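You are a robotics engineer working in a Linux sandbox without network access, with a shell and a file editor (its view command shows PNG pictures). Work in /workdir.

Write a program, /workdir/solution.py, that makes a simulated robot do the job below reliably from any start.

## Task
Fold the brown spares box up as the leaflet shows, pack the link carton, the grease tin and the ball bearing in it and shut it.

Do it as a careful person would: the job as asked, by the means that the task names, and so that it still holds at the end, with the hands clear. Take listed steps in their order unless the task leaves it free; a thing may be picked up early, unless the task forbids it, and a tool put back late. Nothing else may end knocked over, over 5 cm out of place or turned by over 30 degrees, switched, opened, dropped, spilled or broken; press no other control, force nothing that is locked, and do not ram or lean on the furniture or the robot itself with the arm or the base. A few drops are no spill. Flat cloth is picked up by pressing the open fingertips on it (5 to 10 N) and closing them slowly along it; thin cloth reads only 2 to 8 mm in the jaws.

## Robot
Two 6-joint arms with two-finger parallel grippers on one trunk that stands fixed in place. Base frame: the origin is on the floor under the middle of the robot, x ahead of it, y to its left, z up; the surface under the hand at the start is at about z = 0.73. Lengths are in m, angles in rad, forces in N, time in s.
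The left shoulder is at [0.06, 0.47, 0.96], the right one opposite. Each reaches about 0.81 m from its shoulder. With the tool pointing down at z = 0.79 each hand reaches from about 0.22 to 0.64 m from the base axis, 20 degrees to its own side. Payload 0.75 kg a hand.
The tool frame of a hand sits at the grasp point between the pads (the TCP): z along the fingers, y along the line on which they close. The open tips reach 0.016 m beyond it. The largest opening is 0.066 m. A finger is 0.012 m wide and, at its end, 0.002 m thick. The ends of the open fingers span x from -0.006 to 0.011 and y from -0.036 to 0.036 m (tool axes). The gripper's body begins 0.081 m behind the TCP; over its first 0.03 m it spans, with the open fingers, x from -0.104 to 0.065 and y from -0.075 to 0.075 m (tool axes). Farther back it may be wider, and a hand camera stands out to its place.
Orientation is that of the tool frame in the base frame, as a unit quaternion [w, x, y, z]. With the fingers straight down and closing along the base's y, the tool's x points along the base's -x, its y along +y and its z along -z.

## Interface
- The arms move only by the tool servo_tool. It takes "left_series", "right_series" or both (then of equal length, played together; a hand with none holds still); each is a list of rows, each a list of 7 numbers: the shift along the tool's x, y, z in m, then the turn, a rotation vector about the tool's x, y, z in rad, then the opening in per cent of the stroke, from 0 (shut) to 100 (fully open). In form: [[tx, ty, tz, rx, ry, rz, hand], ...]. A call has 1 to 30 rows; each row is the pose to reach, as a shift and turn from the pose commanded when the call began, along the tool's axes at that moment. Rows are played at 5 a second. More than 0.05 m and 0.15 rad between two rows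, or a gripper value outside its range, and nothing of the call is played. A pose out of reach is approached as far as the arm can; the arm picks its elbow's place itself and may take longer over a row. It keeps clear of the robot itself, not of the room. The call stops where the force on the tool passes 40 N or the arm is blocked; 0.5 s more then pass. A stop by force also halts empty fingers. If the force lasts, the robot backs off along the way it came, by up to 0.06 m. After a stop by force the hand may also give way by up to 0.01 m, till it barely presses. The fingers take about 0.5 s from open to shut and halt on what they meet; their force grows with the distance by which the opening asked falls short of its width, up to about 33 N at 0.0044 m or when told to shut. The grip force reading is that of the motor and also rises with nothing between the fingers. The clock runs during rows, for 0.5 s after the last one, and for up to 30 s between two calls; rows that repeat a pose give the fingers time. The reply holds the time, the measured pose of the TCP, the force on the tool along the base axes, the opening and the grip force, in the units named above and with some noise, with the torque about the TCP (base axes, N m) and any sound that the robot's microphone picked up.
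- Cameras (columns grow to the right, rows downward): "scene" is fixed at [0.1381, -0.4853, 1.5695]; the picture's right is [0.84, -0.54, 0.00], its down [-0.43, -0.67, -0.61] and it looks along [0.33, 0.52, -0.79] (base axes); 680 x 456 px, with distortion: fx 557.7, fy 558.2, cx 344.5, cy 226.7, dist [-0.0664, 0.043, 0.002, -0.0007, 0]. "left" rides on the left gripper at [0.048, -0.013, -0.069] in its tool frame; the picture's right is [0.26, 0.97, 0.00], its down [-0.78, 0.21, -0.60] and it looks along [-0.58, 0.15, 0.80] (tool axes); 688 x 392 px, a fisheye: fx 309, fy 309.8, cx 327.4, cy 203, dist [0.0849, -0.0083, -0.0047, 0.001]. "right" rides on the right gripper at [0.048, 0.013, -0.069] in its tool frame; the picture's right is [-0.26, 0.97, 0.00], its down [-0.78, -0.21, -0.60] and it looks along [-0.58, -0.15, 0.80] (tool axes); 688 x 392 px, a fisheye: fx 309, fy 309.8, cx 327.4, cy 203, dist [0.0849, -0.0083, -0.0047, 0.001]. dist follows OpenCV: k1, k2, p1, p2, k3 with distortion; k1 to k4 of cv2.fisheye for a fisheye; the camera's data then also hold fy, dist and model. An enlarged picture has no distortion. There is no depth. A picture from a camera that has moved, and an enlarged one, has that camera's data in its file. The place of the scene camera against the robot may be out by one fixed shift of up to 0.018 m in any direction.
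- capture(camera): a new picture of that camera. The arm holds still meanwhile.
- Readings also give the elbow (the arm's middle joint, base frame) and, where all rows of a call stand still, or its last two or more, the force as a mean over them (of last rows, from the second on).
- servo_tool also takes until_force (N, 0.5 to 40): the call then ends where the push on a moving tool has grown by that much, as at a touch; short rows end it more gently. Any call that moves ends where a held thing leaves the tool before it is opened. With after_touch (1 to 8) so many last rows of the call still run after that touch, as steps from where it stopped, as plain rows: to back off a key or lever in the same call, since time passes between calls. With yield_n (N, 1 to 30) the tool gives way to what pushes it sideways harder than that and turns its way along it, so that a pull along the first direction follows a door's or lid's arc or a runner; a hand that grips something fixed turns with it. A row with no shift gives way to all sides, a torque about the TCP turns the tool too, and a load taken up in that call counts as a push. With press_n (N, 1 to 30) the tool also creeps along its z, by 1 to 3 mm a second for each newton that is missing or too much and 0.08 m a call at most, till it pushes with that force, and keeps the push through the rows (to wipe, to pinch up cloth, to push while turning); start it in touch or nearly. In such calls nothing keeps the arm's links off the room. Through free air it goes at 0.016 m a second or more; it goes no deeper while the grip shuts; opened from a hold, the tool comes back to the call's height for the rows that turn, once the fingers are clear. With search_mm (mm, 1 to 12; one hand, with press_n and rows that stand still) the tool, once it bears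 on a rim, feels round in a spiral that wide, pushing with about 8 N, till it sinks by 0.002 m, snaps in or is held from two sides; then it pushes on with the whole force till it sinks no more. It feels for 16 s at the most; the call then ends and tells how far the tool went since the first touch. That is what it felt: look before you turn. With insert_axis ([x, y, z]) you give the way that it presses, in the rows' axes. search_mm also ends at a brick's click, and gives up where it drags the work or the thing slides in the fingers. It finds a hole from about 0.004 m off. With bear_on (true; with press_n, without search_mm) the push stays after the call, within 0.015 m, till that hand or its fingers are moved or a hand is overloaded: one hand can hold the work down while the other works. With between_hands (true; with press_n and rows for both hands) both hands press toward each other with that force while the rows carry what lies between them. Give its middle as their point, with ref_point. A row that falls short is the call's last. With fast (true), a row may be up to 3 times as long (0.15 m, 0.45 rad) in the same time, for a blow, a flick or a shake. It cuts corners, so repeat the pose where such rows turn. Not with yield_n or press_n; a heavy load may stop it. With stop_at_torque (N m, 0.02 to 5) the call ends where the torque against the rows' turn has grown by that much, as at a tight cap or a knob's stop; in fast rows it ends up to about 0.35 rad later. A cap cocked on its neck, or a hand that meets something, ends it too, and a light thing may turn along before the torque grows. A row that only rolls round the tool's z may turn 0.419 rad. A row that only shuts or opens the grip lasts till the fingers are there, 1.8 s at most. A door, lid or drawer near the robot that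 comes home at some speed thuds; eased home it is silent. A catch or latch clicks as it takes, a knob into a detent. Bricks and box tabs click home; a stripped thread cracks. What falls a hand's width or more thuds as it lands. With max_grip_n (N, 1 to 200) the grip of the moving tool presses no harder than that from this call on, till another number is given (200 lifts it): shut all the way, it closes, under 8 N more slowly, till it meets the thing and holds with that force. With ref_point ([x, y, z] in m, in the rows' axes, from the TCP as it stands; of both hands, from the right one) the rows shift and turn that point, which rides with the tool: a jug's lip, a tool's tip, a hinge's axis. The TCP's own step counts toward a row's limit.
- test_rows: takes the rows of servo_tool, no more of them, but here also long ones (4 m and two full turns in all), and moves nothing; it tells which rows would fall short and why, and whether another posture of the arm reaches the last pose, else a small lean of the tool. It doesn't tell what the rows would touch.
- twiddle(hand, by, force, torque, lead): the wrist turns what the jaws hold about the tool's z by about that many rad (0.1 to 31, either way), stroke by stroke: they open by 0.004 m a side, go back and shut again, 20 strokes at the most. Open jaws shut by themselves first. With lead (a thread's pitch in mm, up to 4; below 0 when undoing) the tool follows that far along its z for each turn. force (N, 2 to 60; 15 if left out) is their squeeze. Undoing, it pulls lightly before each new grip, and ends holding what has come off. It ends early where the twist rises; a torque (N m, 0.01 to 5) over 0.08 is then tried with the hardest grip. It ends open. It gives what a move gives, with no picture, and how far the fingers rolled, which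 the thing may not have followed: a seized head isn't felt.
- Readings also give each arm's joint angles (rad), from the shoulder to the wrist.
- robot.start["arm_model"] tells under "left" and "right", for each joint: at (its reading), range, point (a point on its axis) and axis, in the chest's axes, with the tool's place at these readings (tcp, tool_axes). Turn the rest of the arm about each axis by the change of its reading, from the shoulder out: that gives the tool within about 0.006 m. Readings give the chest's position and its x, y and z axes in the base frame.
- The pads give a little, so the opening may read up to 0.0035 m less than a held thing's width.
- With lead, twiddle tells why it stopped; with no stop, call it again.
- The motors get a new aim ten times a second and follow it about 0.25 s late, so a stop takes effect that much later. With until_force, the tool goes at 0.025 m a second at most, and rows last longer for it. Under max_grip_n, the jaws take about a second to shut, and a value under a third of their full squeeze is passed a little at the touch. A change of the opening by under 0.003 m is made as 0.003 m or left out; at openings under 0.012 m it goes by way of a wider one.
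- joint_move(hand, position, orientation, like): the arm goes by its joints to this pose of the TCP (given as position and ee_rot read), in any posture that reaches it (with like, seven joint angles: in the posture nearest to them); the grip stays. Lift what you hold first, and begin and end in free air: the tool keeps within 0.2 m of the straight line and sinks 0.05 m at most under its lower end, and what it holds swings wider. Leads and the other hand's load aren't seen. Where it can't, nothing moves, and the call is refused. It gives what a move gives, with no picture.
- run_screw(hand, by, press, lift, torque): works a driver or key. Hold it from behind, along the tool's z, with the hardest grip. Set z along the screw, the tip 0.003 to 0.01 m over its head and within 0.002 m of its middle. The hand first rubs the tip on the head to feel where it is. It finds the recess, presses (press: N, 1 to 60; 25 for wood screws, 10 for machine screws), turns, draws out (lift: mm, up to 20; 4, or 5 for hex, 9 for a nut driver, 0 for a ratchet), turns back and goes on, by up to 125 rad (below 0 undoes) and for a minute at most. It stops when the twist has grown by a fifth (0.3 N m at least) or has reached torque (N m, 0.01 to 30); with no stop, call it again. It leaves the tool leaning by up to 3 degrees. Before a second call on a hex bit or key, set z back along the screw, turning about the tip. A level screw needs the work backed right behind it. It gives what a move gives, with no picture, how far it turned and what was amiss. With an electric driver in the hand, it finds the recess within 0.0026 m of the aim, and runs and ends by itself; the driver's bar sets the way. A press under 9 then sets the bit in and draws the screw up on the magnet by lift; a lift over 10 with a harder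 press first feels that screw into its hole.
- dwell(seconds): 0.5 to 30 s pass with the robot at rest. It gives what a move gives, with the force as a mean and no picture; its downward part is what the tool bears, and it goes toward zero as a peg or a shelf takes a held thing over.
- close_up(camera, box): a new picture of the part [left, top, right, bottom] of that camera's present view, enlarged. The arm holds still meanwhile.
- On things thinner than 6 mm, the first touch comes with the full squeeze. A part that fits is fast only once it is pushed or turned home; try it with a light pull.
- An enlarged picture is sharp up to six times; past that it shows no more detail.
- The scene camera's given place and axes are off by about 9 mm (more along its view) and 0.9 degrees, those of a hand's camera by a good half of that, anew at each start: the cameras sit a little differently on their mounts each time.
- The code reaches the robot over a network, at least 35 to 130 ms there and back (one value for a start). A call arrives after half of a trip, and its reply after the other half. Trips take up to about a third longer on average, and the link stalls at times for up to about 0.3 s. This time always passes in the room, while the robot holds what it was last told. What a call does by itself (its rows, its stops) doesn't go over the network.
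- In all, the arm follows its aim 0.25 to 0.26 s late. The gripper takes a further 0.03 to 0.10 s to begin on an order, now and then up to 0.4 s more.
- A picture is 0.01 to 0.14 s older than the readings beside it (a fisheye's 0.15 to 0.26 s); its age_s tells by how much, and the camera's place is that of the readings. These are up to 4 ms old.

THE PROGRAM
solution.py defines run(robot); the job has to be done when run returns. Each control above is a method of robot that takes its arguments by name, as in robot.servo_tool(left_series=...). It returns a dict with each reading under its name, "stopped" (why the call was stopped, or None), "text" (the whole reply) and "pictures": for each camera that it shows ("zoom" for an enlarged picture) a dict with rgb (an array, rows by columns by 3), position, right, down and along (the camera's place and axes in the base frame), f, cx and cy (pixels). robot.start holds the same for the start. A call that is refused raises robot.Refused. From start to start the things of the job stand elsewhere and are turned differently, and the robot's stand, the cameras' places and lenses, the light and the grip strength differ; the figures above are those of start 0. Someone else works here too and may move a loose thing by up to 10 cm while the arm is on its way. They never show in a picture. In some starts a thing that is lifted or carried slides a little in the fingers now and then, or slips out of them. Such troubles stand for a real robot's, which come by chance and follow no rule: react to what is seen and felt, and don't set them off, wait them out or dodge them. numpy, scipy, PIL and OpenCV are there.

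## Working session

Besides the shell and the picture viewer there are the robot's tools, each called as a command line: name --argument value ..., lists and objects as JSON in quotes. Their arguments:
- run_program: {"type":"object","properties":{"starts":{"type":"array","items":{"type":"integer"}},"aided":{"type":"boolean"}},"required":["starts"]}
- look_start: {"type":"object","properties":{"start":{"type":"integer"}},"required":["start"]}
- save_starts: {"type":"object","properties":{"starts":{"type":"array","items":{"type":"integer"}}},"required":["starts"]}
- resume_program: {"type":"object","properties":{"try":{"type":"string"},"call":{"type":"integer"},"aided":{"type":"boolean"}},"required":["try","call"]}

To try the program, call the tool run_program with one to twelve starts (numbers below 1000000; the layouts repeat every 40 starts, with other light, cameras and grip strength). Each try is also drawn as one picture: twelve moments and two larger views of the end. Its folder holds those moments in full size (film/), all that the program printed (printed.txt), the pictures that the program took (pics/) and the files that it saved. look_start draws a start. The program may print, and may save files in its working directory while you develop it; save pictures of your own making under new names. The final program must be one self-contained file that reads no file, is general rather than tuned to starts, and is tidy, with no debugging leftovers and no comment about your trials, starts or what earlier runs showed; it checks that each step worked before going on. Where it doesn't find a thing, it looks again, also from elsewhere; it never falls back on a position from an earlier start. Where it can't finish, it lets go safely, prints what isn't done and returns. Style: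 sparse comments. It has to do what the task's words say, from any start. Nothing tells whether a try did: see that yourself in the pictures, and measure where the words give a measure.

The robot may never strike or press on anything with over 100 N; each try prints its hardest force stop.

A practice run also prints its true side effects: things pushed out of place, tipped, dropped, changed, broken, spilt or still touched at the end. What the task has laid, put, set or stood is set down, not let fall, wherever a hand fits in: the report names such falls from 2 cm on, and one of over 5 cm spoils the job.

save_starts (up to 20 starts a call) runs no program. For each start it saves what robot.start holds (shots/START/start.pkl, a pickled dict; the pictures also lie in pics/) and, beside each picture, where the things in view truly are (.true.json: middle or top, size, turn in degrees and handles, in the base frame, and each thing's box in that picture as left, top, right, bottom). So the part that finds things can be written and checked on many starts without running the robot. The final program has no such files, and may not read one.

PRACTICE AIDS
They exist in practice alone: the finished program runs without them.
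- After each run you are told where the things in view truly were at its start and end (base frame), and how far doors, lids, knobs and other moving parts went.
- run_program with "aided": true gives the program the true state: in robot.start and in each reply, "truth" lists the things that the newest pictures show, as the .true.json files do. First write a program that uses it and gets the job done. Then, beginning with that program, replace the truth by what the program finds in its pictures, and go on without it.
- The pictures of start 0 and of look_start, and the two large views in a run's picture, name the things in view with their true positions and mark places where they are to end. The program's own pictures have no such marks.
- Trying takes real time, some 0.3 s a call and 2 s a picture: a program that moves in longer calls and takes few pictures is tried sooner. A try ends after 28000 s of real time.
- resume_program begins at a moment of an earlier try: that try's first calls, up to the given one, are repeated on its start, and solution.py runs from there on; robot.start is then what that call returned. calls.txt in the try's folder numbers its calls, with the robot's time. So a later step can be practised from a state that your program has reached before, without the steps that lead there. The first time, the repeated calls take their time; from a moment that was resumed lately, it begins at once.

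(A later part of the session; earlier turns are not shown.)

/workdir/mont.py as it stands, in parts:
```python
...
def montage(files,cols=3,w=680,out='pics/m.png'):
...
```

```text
truly, parts that move: brown spares box left side turns from 90 (shut) to 0 (open) degrees: 0 at the start, 0 to 153.7 on the way, 89.5 at the end; brown spares box left front ear turns from 90 (shut) to 0 (open) degrees: -0 at the start, -55.2 to 140.5 on the way, 89.6 at the end; brown spares box front wall turns from 90 (shut) to 0 (open) degrees: -0 at the start, -0.1 to 92.2 on the way, 89.4 at the end; brown spares box wall top turns from 90 (shut) to 0 (open) degrees: -0 at the start, -0 to 111 on the way, 89.7 at the end; brown spares box left back ear turns from 90 (shut) to 0 (open) degrees: 0 at the start, -55.1 to 172 on the way, 89.5 at the end; brown spares box inner wall turns from 90 (shut) to 0 (open) degrees: 0 at the start, -0.1 to 111.7 on the way, 89.5 at the end; brown spares box back wall turns from 90 (shut) to 0 (open) degrees: -0 at the start, -0.4 to 90.5 on the way, 87.6 at the end; brown spares box left lid wing turns from 90 (shut) to 0 (open) degrees: 0 at the start, 0 to 172 on the way, 94.4 at the end
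The box is folded, packed and shut.

start 76: the program ran to its end; ended at 1218 s after 567 calls; force stops 0; side effects: none; picture: runs/105_start76/film.png
truly, at the start (base frame, m): brown spares box middle [0.42, 0.016, 0.731], turned 22.0 degrees; link carton middle [0.519, -0.215, 0.739], turned -89.0 degrees; brown spares box inside top [0.42, 0.018, 0.733], turned 22.0 degrees; grease tin middle [0.533, -0.308, 0.739], turned -151.0 degrees; ball bearing middle [0.417, -0.232, 0.739], turned -21.0 degrees; brown spares box left back ear middle [0.28, 0.08, 0.731], turned to 0.0 degrees (shut 90.0, open 0.0); brown spares box left side middle [0.321, -0.024, 0.731], turned to 0.0 degrees (shut 90.0, open 0.0); brown spares box back wall middle [0.378, 0.12, 0.731], turned to -0.0 degrees (shut 90.0, open 0.0); brown spares box left lid wing middle [0.248, 0.186, 0.731], turned to 0.0 degrees (shut 90.0, open 0.0); brown spares box left front ear middle [0.364, -0.128, 0.731], turned to -0.0 degrees (shut 90.0, open 0.0); brown spares box lid middle [0.339, 0.219, 0.731], turned to 0.0 degrees (shut 90.0, open 0.0); brown spares box inner wall middle [0.483, -0.14, 0.731], turned to -0.0 degrees (shut 90.0, open 0.0); brown spares box wall top middle [0.473, -0.114, 0.731], turned to -0.0 degrees (shut 90.0, open 0.0); brown spares box front wall middle [0.462, -0.087, 0.731], turned to -0.0 degrees (shut 90.0, open 0.0); brown spares box right back ear middle [0.477, 0.159, 0.731], turned to 0.0 degrees (shut 90.0, open 0.0); wheel fork middle [0.274, -0.487, 0.751], turned -92.0 degrees
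truly, at the end (base frame, m): brown spares box middle [0.414, 0.106, 0.732], turned 2.0 degrees; link carton middle [0.519, -0.215, 0.739], turned -89.0 degrees; brown spares box inside top [0.414, 0.107, 0.733], turned 2.0 degrees; grease tin middle [0.533, -0.308, 0.739], turned -151.0 degrees; ball bearing middle [0.417, -0.232, 0.739], turned -21.0 degrees; wheel fork middle [0.274, -0.487, 0.751], turned -92.0 degrees; wheel fork middle [0.274, -0.561, 0.751], turned -87.0 degrees; polish bottle middle [0.4, 0.618, 0.77], turned -90.0 degrees; wheel fork middle [0.404, -0.489, 0.751], turned -88.0 degrees; felt wheel middle [0.322, 0.654, 0.739], turned 90.0 degrees; wheel fork middle [0.404, -0.558, 0.751], turned -93.0 degrees; brown spares box lid flap middle [0.402, 0.426, 0.732], turned to 0.1 degrees (shut 90.0, open 0.0); compound bar middle [0.405, 0.689, 0.766], turned -98.0 degrees; brown spares box left lid wing middle [0.309, 0.323, 0.732], turned to 0.1 degrees (shut 90.0, open 0.0); felt wheel middle [0.322, 0.737, 0.739], turned 90.0 degrees; compound bar middle [0.405, 0.757, 0.766], turned -84.0 degrees
truly, parts that move: brown spares box left back ear turns from 90 (shut) to 0 (open) degrees: 0 at the start, -60.7 to 139.3 on the way, 71.4 at the end; brown spares box left side turns from 90 (shut) to 0 (open) degrees: 0 at the start, 0 to 155.4 on the way, 90.4 at the end; brown spares box back wall turns from 90 (shut) to 0 (open) degrees: -0 at the start, -1 to 0.2 on the way, -0 at the end; brown spares box left lid wing turns from 90 (shut) to 0 (open) degrees: 0 at the start, 0 to 0.1 on the way, 0.1 at the end; brown spares box left front ear turns from 90 (shut) to 0 (open) degrees: -0 at the start, -60.7 to 137.1 on the way, 87.4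 at the end; brown spares box lid turns from 90 (shut) to 0 (open) degrees: 0 at the start, -0.1 to 0.8 on the way, 0 at the end; brown spares box inner wall turns from 90 (shut) to 0 (open) degrees: -0 at the start, -0 to 119.8 on the way, 70.5 at the end; brown spares box wall top turns from 90 (shut) to 0 (open) degrees: -0 at the start, -0 to 83.5 on the way, 40.8 at the end
Stopped: could not roll the inner wall in. Not done: folding the box up, packing it, shutting it.

start 77: the program ran to its end; ended at 1528 s after 691 calls; force stops 0; side effects: none; picture: runs/105_start77/film.png
truly, at the start (base frame, m): brown spares box middle [0.378, 0.018, 0.731], turned 10.0 degrees; link carton middle [0.574, -0.203, 0.739], turned -37.0 degrees; brown spares box inside top [0.378, 0.02, 0.733], turned 10.0 degrees; grease tin middle [0.332, -0.239, 0.739], turned -26.0 degrees; ball bearing middle [0.419, -0.204, 0.739], turned 175.0 degrees; brown spares box back wall middle [0.358, 0.128, 0.731], turned to -0.0 degrees (shut 90.0, open 0.0); brown spares box left side middle [0.274, -0.001, 0.731], turned to 0.0 degrees (shut 90.0, open 0.0); brown spares box left back ear middle [0.254, 0.108, 0.731], turned to 0.0 degrees (shut 90.0, open 0.0); brown spares box right side middle [0.483, 0.037, 0.731], turned to -0.0 degrees (shut 90.0, open 0.0); brown spares box right back ear middle [0.463, 0.146, 0.731], turned to 0.0 degrees (shut 90.0, open 0.0); brown spares box front wall middle [0.399, -0.092, 0.731], turned to -0.0 degrees (shut 90.0, open 0.0); brown spares box lid middle [0.339, 0.233, 0.731], turned to 0.0 degrees (shut 90.0, open 0.0); brown spares box left lid wing middle [0.244, 0.218, 0.731], turned to 0.0 degrees (shut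 90.0, open 0.0); brown spares box left front ear middle [0.294, -0.112, 0.731], turned to -0.0 degrees (shut 90.0, open 0.0); brown spares box wall top middle [0.404, -0.12, 0.731], turned to -0.0 degrees (shut 90.0, open 0.0); brown spares box right lid wing middle [0.434, 0.253, 0.731], turned to 0.0 degrees (shut 90.0, open 0.0)
truly, at the end (base frame, m): brown spares box inside top [0.408, -0.126, 0.733], turned -3.0 degrees; wheel fork middle [0.274, -0.487, 0.751], turned -92.0 degrees; wheel fork middle [0.274, -0.561, 0.751], turned -87.0 degrees; wheel fork middle [0.404, -0.489, 0.751], turned -88.0 degrees; wheel fork middle [0.404, -0.559, 0.751], turned -93.0 degrees; brown spares box wall top middle [0.405, -0.211, 0.782], turned to 87.8 degrees (shut 90.0, open 0.0); brown spares box front wall middle [0.405, -0.214, 0.757], turned to 89.4 degrees (shut 90.0, open 0.0); brown spares box inner wall middle [0.405, -0.207, 0.757], turned to 91.4 degrees (shut 90.0, open 0.0); brown spares box lid flap middle [0.405, -0.203, 0.758], turned to 86.4 degrees (shut 90.0, open 0.0)
truly, parts that move: brown spares box back wall turns from 90 (shut) to 0 (open) degrees: -0 at the start, -0.1 to 90.5 on the way, 87.7 at the end; brown spares box left side turns from 90 (shut) to 0 (open) degrees: 0 at the start, 0 to 156.4 on the way, 89.4 at the end; brown spares box left back ear turns from 90 (shut) to 0 (open) degrees: 0 at the start, -63.9 to 172 on the way, 89.9 at the end; brown spares box right side turns from 90 (shut) to 0 (open) degrees: -0 at the start, -0 to 158.4 on the way, 89.4 at the end; brown spares box right back ear turns from 90 (shut) to 0 (open) degrees: 0 at the start, -70.2 to 172 on the way, 90.5 at the end; brown spares box front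 wall turns from 90 (shut) to 0 (open) degrees: -0 at the start, -0.1 to 92.3 on the way, 89.4 at the end; brown spares box lid turns from 90 (shut) to 0 (open) degrees: 0 at the start, -1.1 to 93.3 on the way, 93.3 at the end; brown spares box left lid wing turns from 90 (shut) to 0 (open) degrees: 0 at the start, 0 to 172 on the way, 94.8 at the end
The box is folded, packed and shut.
```

```bash
cd /workdir; awk '{printf "%s:%s:%s ", $1,$2,substr($4,1,3)} END{print ""}' <(tail -95 runs/105_start69/calls.txt); ls runs/105_start69/pics/*.png | tail -22 | xargs -n1 basename | tr '\n' ' '; python3 - <<'E'
from mont import montage
import glob
f=sorted(glob.glob('runs/105_start69/pics/*.png'))[-18:]
montage(f[:12],4,340)
E
```

```text
623:1428.6:ser 624:1430.8:ser 625:1437.5:ser 626:1438.3:ser 627:1438.4:cap 628:1441.8:ser 629:1441.9:cap 630:1445.0:ser 631:1445.1:cap 632:1448.5:ser 633:1448.6:cap 634:1451.6:ser 635:1453.1:ser 636:1458.7:ser 637:1462.0:ser 638:1466.1:ser 639:1466.2:cap 640:1466.3:cap 641:1469.8:ser 642:1479.6:ser 643:1480.5:ser 644:1481.9:ser 645:1483.5:ser 646:1488.6:ser 647:1491.4:ser 648:1492.5:ser 649:1494.3:ser 650:1495.5:ser 651:1497.0:ser 652:1498.2:ser 653:1499.6:ser 654:1505.3:ser 655:1510.3:ser 656:1514.6:ser 657:1514.7:cap 658:1514.8:cap 659:1518.3:ser 660:1524.4:ser 661:1525.2:ser 662:1526.6:ser 663:1528.3:ser 664:1533.3:ser 665:1536.2:ser 666:1537.2:ser 667:1539.1:ser 668:1540.3:ser 669:1541.8:ser 670:1543.0:ser 671:1544.4:ser 672:1550.1:ser 673:1555.1:ser 674:1559.0:ser 675:1559.1:cap 676:1559.2:cap 677:1562.7:ser 678:1568.4:ser 679:1569.2:ser 680:1570.0:ser 681:1571.0:ser 682:1572.5:ser 683:1574.1:ser 684:1579.2:ser 685:1582.0:ser 686:1583.1:ser 687:1584.9:ser 688:1586.1:ser 689:1587.5:ser 690:1588.8:ser 691:1590.2:ser 692:1595.8:ser 693:1600.9:ser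 694:1604.8:ser 695:1604.9:cap 696:1605.0:cap 697:1608.5:ser 698:1614.0:ser 699:1614.8:ser 700:1616.2:ser 701:1617.9:ser 702:1622.9:ser 703:1625.8:ser 704:1626.8:ser 705:1628.6:ser 706:1629.8:ser 707:1631.3:ser 708:1632.5:ser 709:1634.1:ser 710:1639.8:ser 711:1644.8:ser 712:1648.7:ser 713:1648.8:cap 714:1648.9:cap 715:1652.4:ser 716:1654.5:ser 717:1655.7:ser 
620_left.png 621_right.png 635_left.png 636_right.png 651_left.png 659_right.png 673_left.png 674_right.png 687_right.png 689_right.png 691_right.png 693_right.png 699_left.png 700_right.png 718_left.png 719_right.png 737_left.png 738_right.png 757_left.png 758_right.png 776_left.png 777_right.png 
```

View /workdir/pics/m.png

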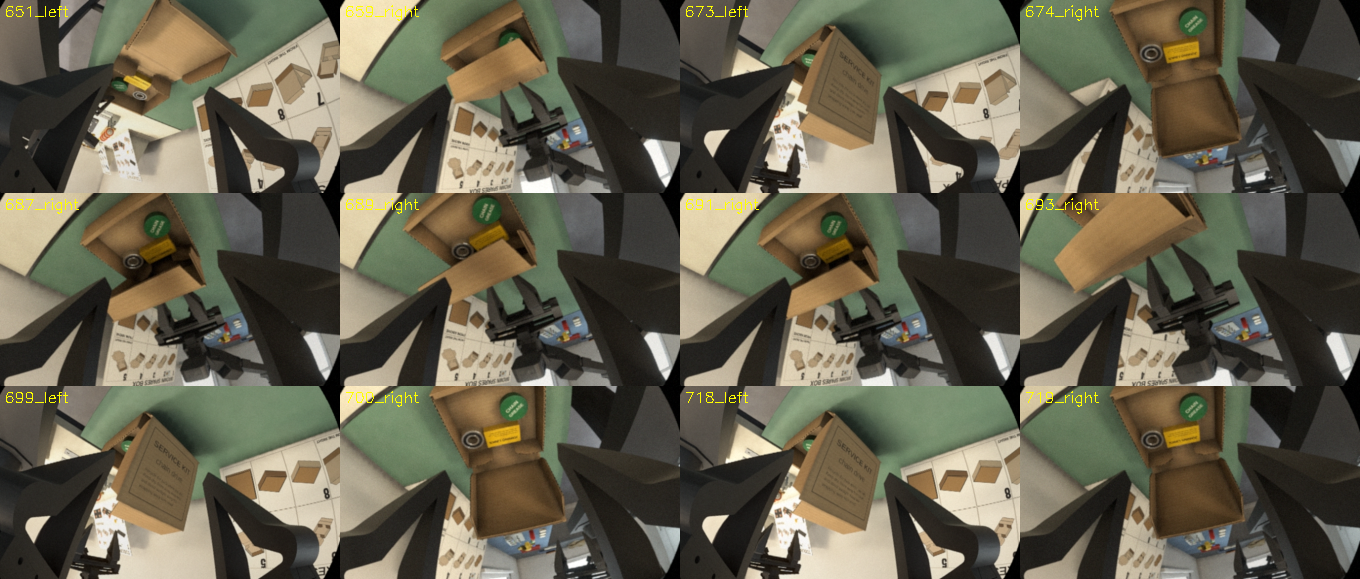

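```bash
cd /workdir; ls; cd dev; wc -l *.py
```

```text
__pycache__
an.py
clean_v1.py
clean_v2.py
clean_v3.py
cm.py
dev
dev_aided_backup
fin.py
final.py
fit_finger.py
fit_outline.py
kt.py
lg.sh
mk.sh
mkx.py
mont.py
ov.py
pics
pt.py
runs
rv.py
shots
sm.sh
solution.py
start0
t1.py
t10.py
t11.py
t2.py
t3.py
t4.py
t5.py
t6.py
t7.py
t8.py
t9.py
tt.py
vb.py
vd.py
vs.py
vt.py
wrap.py
   142 calib.py
   103 core.py
    54 eyes.py
     5 head.py
   157 job.py
    48 kin.py
   151 lab.py
    74 lid.py
   226 main.py
    74 model.py
   215 moves.py
   138 pack.py
   156 rig.py
    19 run.py
   210 sight.py
    77 things.py
   196 vision.py
     7 x.py
  2052 total
```

```bash
cd /workdir/dev; cat main.py lid.py
```

```text
# Where the box stands for each stage so that both arms reach: y, and how y changes with the box's x.
PLACES = dict(prising=(0.16, 0.7), sides=(0.15, -0.3), front=(0.108, -0.75), packing=(-0.035, -0.3), lid=(-0.112, 0.9), wings=(-0.12, -0.3))
SIGNS = {'-': -1, '+': 1}
# To prise a panel up: closing direction, a point of its crease, the way to its edge, its length, the tilt and the roll.
PRISING = {'bend': (AY, (0, -136.6), -AY, 53.4, 12, 36), 'flap': (AY, (0, 300), AY, 40, 0, 42),
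           **{'side' + end: (AX, (81.5 * s, 0), s * AX, 50.1, 0, 42) for end, s in SIGNS.items()},
           **{'wing' + end: (AX, (77 * s, 235), s * AX, 41.6, 0, 42) for end, s in SIGNS.items()}}
WALLED = {'side-': 89, 'side+': 89, 'fear-': 90, 'fear+': 90, 'front': 89.5, 'bend': 179}


class Task(Lid):
    def survey(self, focus=0):
        """Takes the hands off the box and looks at it."""
        holding = self.holder and self.holder[0]
        self.attempt(self.park, *[h for h in HANDS if h != holding])
        self.attempt(self.let_go)
        self.look(focus)

    def insist(self, what, done, act, focus=0, tries=3):
        """Repeats a step till the pictures show that it has worked."""
        for attempt in range(tries):
            if done():
                return
            self.note(f'{what} #{attempt}')
            self.attempt(act, attempt)
            self.survey(focus)
        if not done():
            raise Trouble(f'could not {what}')

    def place(self, stage, within=0.008, turn=3):
        y, slope = PLACES[stage]
        x = max(0.408, self.edges[0] + 0.078)
        goal = planar(x, y + slope * (x - 0.39), 0)

        def there():
            off = inv(goal) @ self.box
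            return abs(off[0, 3]) < max(within, 0.01) and abs(off[1, 3]) < within and abs(yaw_of(off)) < turn

        self.insist('slide the box to its place', there, lambda _: self.drag(goal), 140 * (y < 0), 5)

    def prise(self, name):
        on_lid = name[0] in 'wf'

        def act(attempt):
            self.place('lid' if on_lid else 'prising', 0.012, 4)
            self.hoped = {name: 13 if name == 'bend' else 25}
            self.pry(*PRISING[name], (2.7, 3.1, 2.3)[attempt % 3])

        self.insist(f'prise up the {name}', lambda: self.angles[name] > (5 if name == 'bend' else 15), act, 160 * on_lid, 6)

    def least(self, kind):
        return min(self.angles[kind + end] for end in SIGNS)

    def begin(self):
        self.box = calibrate(self)
        self.angles, self.loose = hinges(dict.fromkeys(RANGES, 0.0)), list(RANGES)
        self.hoped, self.things, self.sought = {}, {}, {}
        self.edges = table_edges(self.overviews(OVERVIEWS[1::-1]))
        self.stow()
        self.survey()

    def raise_panels(self):
        self.place('prising')
        for name in ('bend', 'side-', 'side+'):
            self.prise(name)

    def fold_sides(self):
        for end, s in SIGNS.items():
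            def act(attempt):
                self.prise('side' + end)
                self.place('sides', 0.016)
                self.hold('right', (-22 * s, -50), stance(-AX, 42), gap=STROKE)
                self.hoped = {'side' + end: 92, 'bear' + end: -38, 'fear' + end: -38}
                self.fold_up('side' + end, 20, stance(AX, 22 if s > 0 else 14, 8 * s), STROKE, min(154 + 4 * attempt, 162), 6)

            self.insist('fold a side up', lambda: self.angles['side' + end] > 84, act, tries=4)

    def fold_ears(self):
        def ears(hand, kind):
            for end in SIGNS:
                if self.angles[kind + end] < 55:
                    self.hoped.update({kind + end: 70, 'side' + end: self.angles['side' + end] - 7})
                    self.fold_ear(hand, kind + end)

        def back(_):
            self.place('sides', 0.016)
            self.hold('right', (0, -56), stance(-AX, 43), 18)
            ears('left', 'bear')

        def front(_):
            self.place('front')
            self.hold('left', (0, 28), stance(AX, 38), 18)
            ears('right', 'fear')

        def upright(_):
            self.place('front', 0.014)
            self.hold('right', (0, -40), stance(-AX, 38), 18)
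            for name in ('side-', 'side+'):
                if self.angles[name] < 86:
                    self.hoped[name] = 92
                    self.nudge(name)

        self.insist('fold the back ears in', lambda: self.least('bear') > 55, back, tries=4)
        self.insist('fold the front ears in', lambda: self.least('fear') > 55, front, tries=4)
        self.insist('set the sides upright', lambda: self.least('side') > 85, upright)

    def fold_front(self):
        def crease(_):
            self.prise('bend')
            self.place('front', 0.014)
            self.hoped = dict(bend=68)
            self.crease_inner()

        def lift(_):
            self.place('front', 0.012, 15)
            self.hold('left', (8, 20), stance(AX, 42), 25)
            self.hoped = {'front': 34, 'bend': 50, 'side-': 80, 'side+': 80}
            self.lift_front()

        def roll(_):
            self.place('front', 0.014, 15)
            self.hold('left', (8, 20), stance(AX, 42), 25)
            self.hoped = WALLED
            self.roll_in() if self.angles['front'] < 75 else self.straddle_wall()
            self.seat_wall()
            self.press_wall()

        self.insist('crease the inner wall', lambda: self.angles['bend'] > 52, crease)
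        self.insist('raise the front wall', lambda: self.angles['front'] > 15, lift)
        self.clicks = 0
        self.insist('roll the inner wall in', lambda: self.angles['front'] > 78 and self.clicks >= 2, roll, tries=4)
        self.angles = hinges({**self.angles, **WALLED})
        self.loose = [name for name in self.loose if name not in WALLED]

    def crease_ears(self):
        def pinch(_):
            self.place('front', 0.02, 6)
            self.grip_front()
            for name in ('bear-', 'bear+'):
                if self.angles[name] < 86:
                    self.hoped[name] = 91
                    self.pinch_ear(name)
            self.park('left')
            self.release_front()

        self.insist('crease the back ears', lambda: self.least('bear') > 86, pinch)

    def pack(self):
        def off_spot(name):
            return np.linalg.norm(apply(inv(self.box), self.things[name][:3, 3])[:2] * 1000 - THINGS[name]['spot'])

        def inside(name):
            return np.abs(apply(inv(self.box), self.things[name][:3, 3])[:2]).max() < 0.075

        self.stow()
        self.survey()
        for _ in range(10):
            self.place('packing', 0.012)
            self.find_things(THINGS, any(map(inside, THINGS)))
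            astray = [name for name in THINGS if inside(name) and off_spot(name) > 14]
            outside = [name for name in THINGS if not inside(name)]
            self.note(f'packing: astray {astray} outside {outside} ' + ' '.join(f'{off_spot(n):.0f}' for n in THINGS))
            if astray:
                self.attempt(self.rake, astray[0], apply(self.box, np.r_[THINGS[astray[0]]['spot'], 0] / 1000)[:2])
            elif outside:
                self.stow(outside)
                self.attempt(self.put_in, outside[0])
            else:
                return
            self.survey(60)
        raise Trouble('could not pack all three things')

    def raise_lid_panels(self):
        self.place('lid')
        for name in ('wing-', 'wing+', 'flap'):
            self.prise(name)

    def fold_lid_panels(self):
        for end, s in (('+', 1), ('-', -1)):
            def act(attempt):
                self.prise('wing' + end)
                self.place('wings', 0.014)
                self.hold('right', (-25 * s, 173), stance(AX, -22), 20, 0.03)
                self.hoped = {'wing' + end: 95}
                self.fold_up('wing' + end, 254, stance(AX, 20 if s > 0 else 10, 7 * s), STROKE, min(166 + 3 * attempt, 172), 0.5 + attempt)

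            self.insist('fold a wing up', lambda: self.angles['wing' + end] > 90, act, 160, 4)

        def flap(attempt):
            self.prise('flap')
            self.place('wings', 0.014)
            self.hold('right', (0, 170), stance(AX, -23), 20, 0.045)
            self.hoped = dict(flap=66)
            self.fold_up('flap', 0, stance(AY, 0, 20), 0.04, 120 + 8 * attempt)

        self.insist('fold the flap up', lambda: self.angles['flap'] > 52, flap, 160)

    def shut(self):
        def rise():
            return self.angles['back'] + self.angles['lid']

        def act(_):
            self.pressed = False
            if rise() > 158:
                self.hoped = dict(back=88, lid=92)
                self.press('right', self.at([0, -55, 53], stance(AY, 25)), 1.5, 0.0)
                self.pressed = True
                return self.lift_off('right')
            if rise() < 8:
                self.place('wings', 0.014)
            self.grip_front(-33, 43)
            if rise() < 8:
                self.hoped = dict(back=13)
                self.lift_lid()
                self.look(160, ['left'], ['back', 'lid'])
            self.swing_lid()
            self.angles.update(back=90, lid=62)
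            self.look(0, ['right'], ['back', 'lid'])
            self.angles.update(back=53, lid=35)
            self.hoped = dict(back=89, lid=91)
            self.tuck()
            self.lift_off('right')
            self.move('left', frame(p=self.force([0, 0.03, 0])) @ self.arms['left'].goal)

        self.loose, self.pressed = ['back', 'lid', 'flap', 'wing-', 'wing+'], False
        self.insist('shut the lid', lambda: self.pressed and rise() > 172 and self.angles['back'] > 76, act, 60, 6)
class Lid(Job):
    def lift_lid(self, top=56):
        """Takes the flap between the fingers and pulls the back wall and the lid off the table by it."""
        def row(rise, gap, load=0.0):
            flap = min(self.angles['flap'], 104 - rise)
            angles = dict(back=0.85 * rise, lid=0.15 * rise, flap=flap)
            p = on_panel('flap', 0, 322, angles) * 1000
            return self.at(p, stance(AY, 10, 90 - rise - flap)), gap, self.force(panel_frames(angles)['lid'][:3, 2] * load)

        self.travel('left', row(0, 0.03)[0] @ frame(p=[0, 0, -0.035]), 0.03)
        self.work('left', [row(0, 0.03)], step=0.012, hold=1)
        self.work('left', [row(0, 0)], hold=4, grip=12)
        self.work('left', [row(a, 0, 1.5) for a in np.linspace(8, top, 6)], step=0.012, hold=2)
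        self.peek('lifted', 'left', 0, 0.45, (0, 120, 60))
        self.work('left', [row(a, 0) for a in np.linspace(top - 10, 24, 3)], step=0.015)
        self.work('left', [row(22, 0.03)], hold=1)
        self.move('left', self.arms['left'].goal @ frame(p=[0, 0, -0.04]))

    def lid_row(self, rise, load=1.5, gap=0.04):
        back = min(0.72 * rise, 90)
        angles = dict(back=back, lid=rise - back)
        R = stance(AX, np.interp(rise, (20, 50, 130, 165, 180), (60, 66, 60, 50, 43)))
        T = self.against('lid', angles, (0, np.interp(rise, (20, 60, 125, 150), (280, 262, 250, 228))), R, 0, gap)
        return T, gap, self.force(panel_frames(angles)['lid'][:3, 2] * load)

    def swing_lid(self):
        """Gets under the raised lid and carries it over, till it leans on the fingers above the box."""
        rise = np.clip(self.angles['back'] + self.angles['lid'], 16, 115)
        first = self.lid_row(rise, 0)
        self.travel('left', frame(p=self.force([0, 0.05, 0])) @ first[0], 0.04)
        self.work('left', [first] + [self.lid_row(r) for r in (28, 38, 50, 60, 75, 90, 105, 122) if r > rise], step=0.015, hold=1)
        self.peek('122', 'left', 0, 0.45, (0, 60, 60))
        self.release_front()
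        self.move('left', self.lid_row(138), self.lid_row(152), step=0.01, hold=1)

    def tuck(self):
        """One right finger keeps the lid down, the other bends the flap in; the left hand stands behind the box."""
        def tips(gape, flap):
            angles = dict(back=90, lid=90 - gape, flap=flap)
            return on_panel('lid', 0, 272, angles, 0) * 1000, on_panel('flap', 0, 321, angles, 0) * 1000

        def row(upper, lower, load=0.0, down=1.5):
            _, y, z = upper - lower
            gap = np.hypot(y, z) / 1000
            return self.at(lower, stance(AY, 0, -np.degrees(np.arctan2(z, y))), -1, gap), gap, self.force([0, load, -down])

        def both(*path, **options):
            self.play({'right': [row(*tips(gape, flap), load) for gape, flap, load in path],
                       'left': [(stop, 0.05, self.force([0, -load, 0])) for _, _, load in path]}, step=0.005, turn=0.06, hold=1, **options)

        now = self.angles['flap']
        first = row(*tips(28, now - 10))
        self.travel('right', frame(p=UP * 0.02) @ first[0], first[1], 0.16)
        self.move('right', row(*tips(23, now)), step=0.008, hold=1)
        self.peek('engaged', 'right', 0, 0.3, (0, -20, 60))
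        stop = self.against('back', dict(back=90), (0, 126), stance(AX, 48), 0, 0.05)
        self.move('left', frame(p=self.force([0, 0.02, 0.02])) @ self.arms['left'].goal, frame(p=self.force([0, 0.025, 0.045])) @ stop,
                  frame(p=self.force([0, 0.02, 0])) @ stop, gap=0.05)
        self.move('left', stop, step=0.008, hold=1)
        self.peek('behind', 'left', 0, 0.3, (0, -20, 60))
        load = 2.5
        both((21, 85, 1.5), (19, 100, 2), (18, 112, load))
        for _ in range(4):
            short = self.tip('left')[1] - self.tip('right', -1)[1] - (91.3 - tips(18, 112)[1][1])
            self.peek(f'short {short:.1f}', 'right', -1, 0.3, (0, -20, 60))
            if short < 2:
                break
            load += min(0.5 * short, 2.5)
            both((18, 112, load))
        both((13, 108, load), (9.5, 104, load))
        self.peek('tuck', 'right', -1, 0.3, (0, -20, 60))
        rest = np.array([0, -86, 57])
        self.play({'right': [row(tips(gape, 90)[0], rest, 0, 3) for gape in (7, 0)], 'left': [(stop, None, None)] * 2}, step=0.005, turn=0.06, hold=2)
        self.peek('shut', 'right', 1, 0.3, (0, -20, 60))
```

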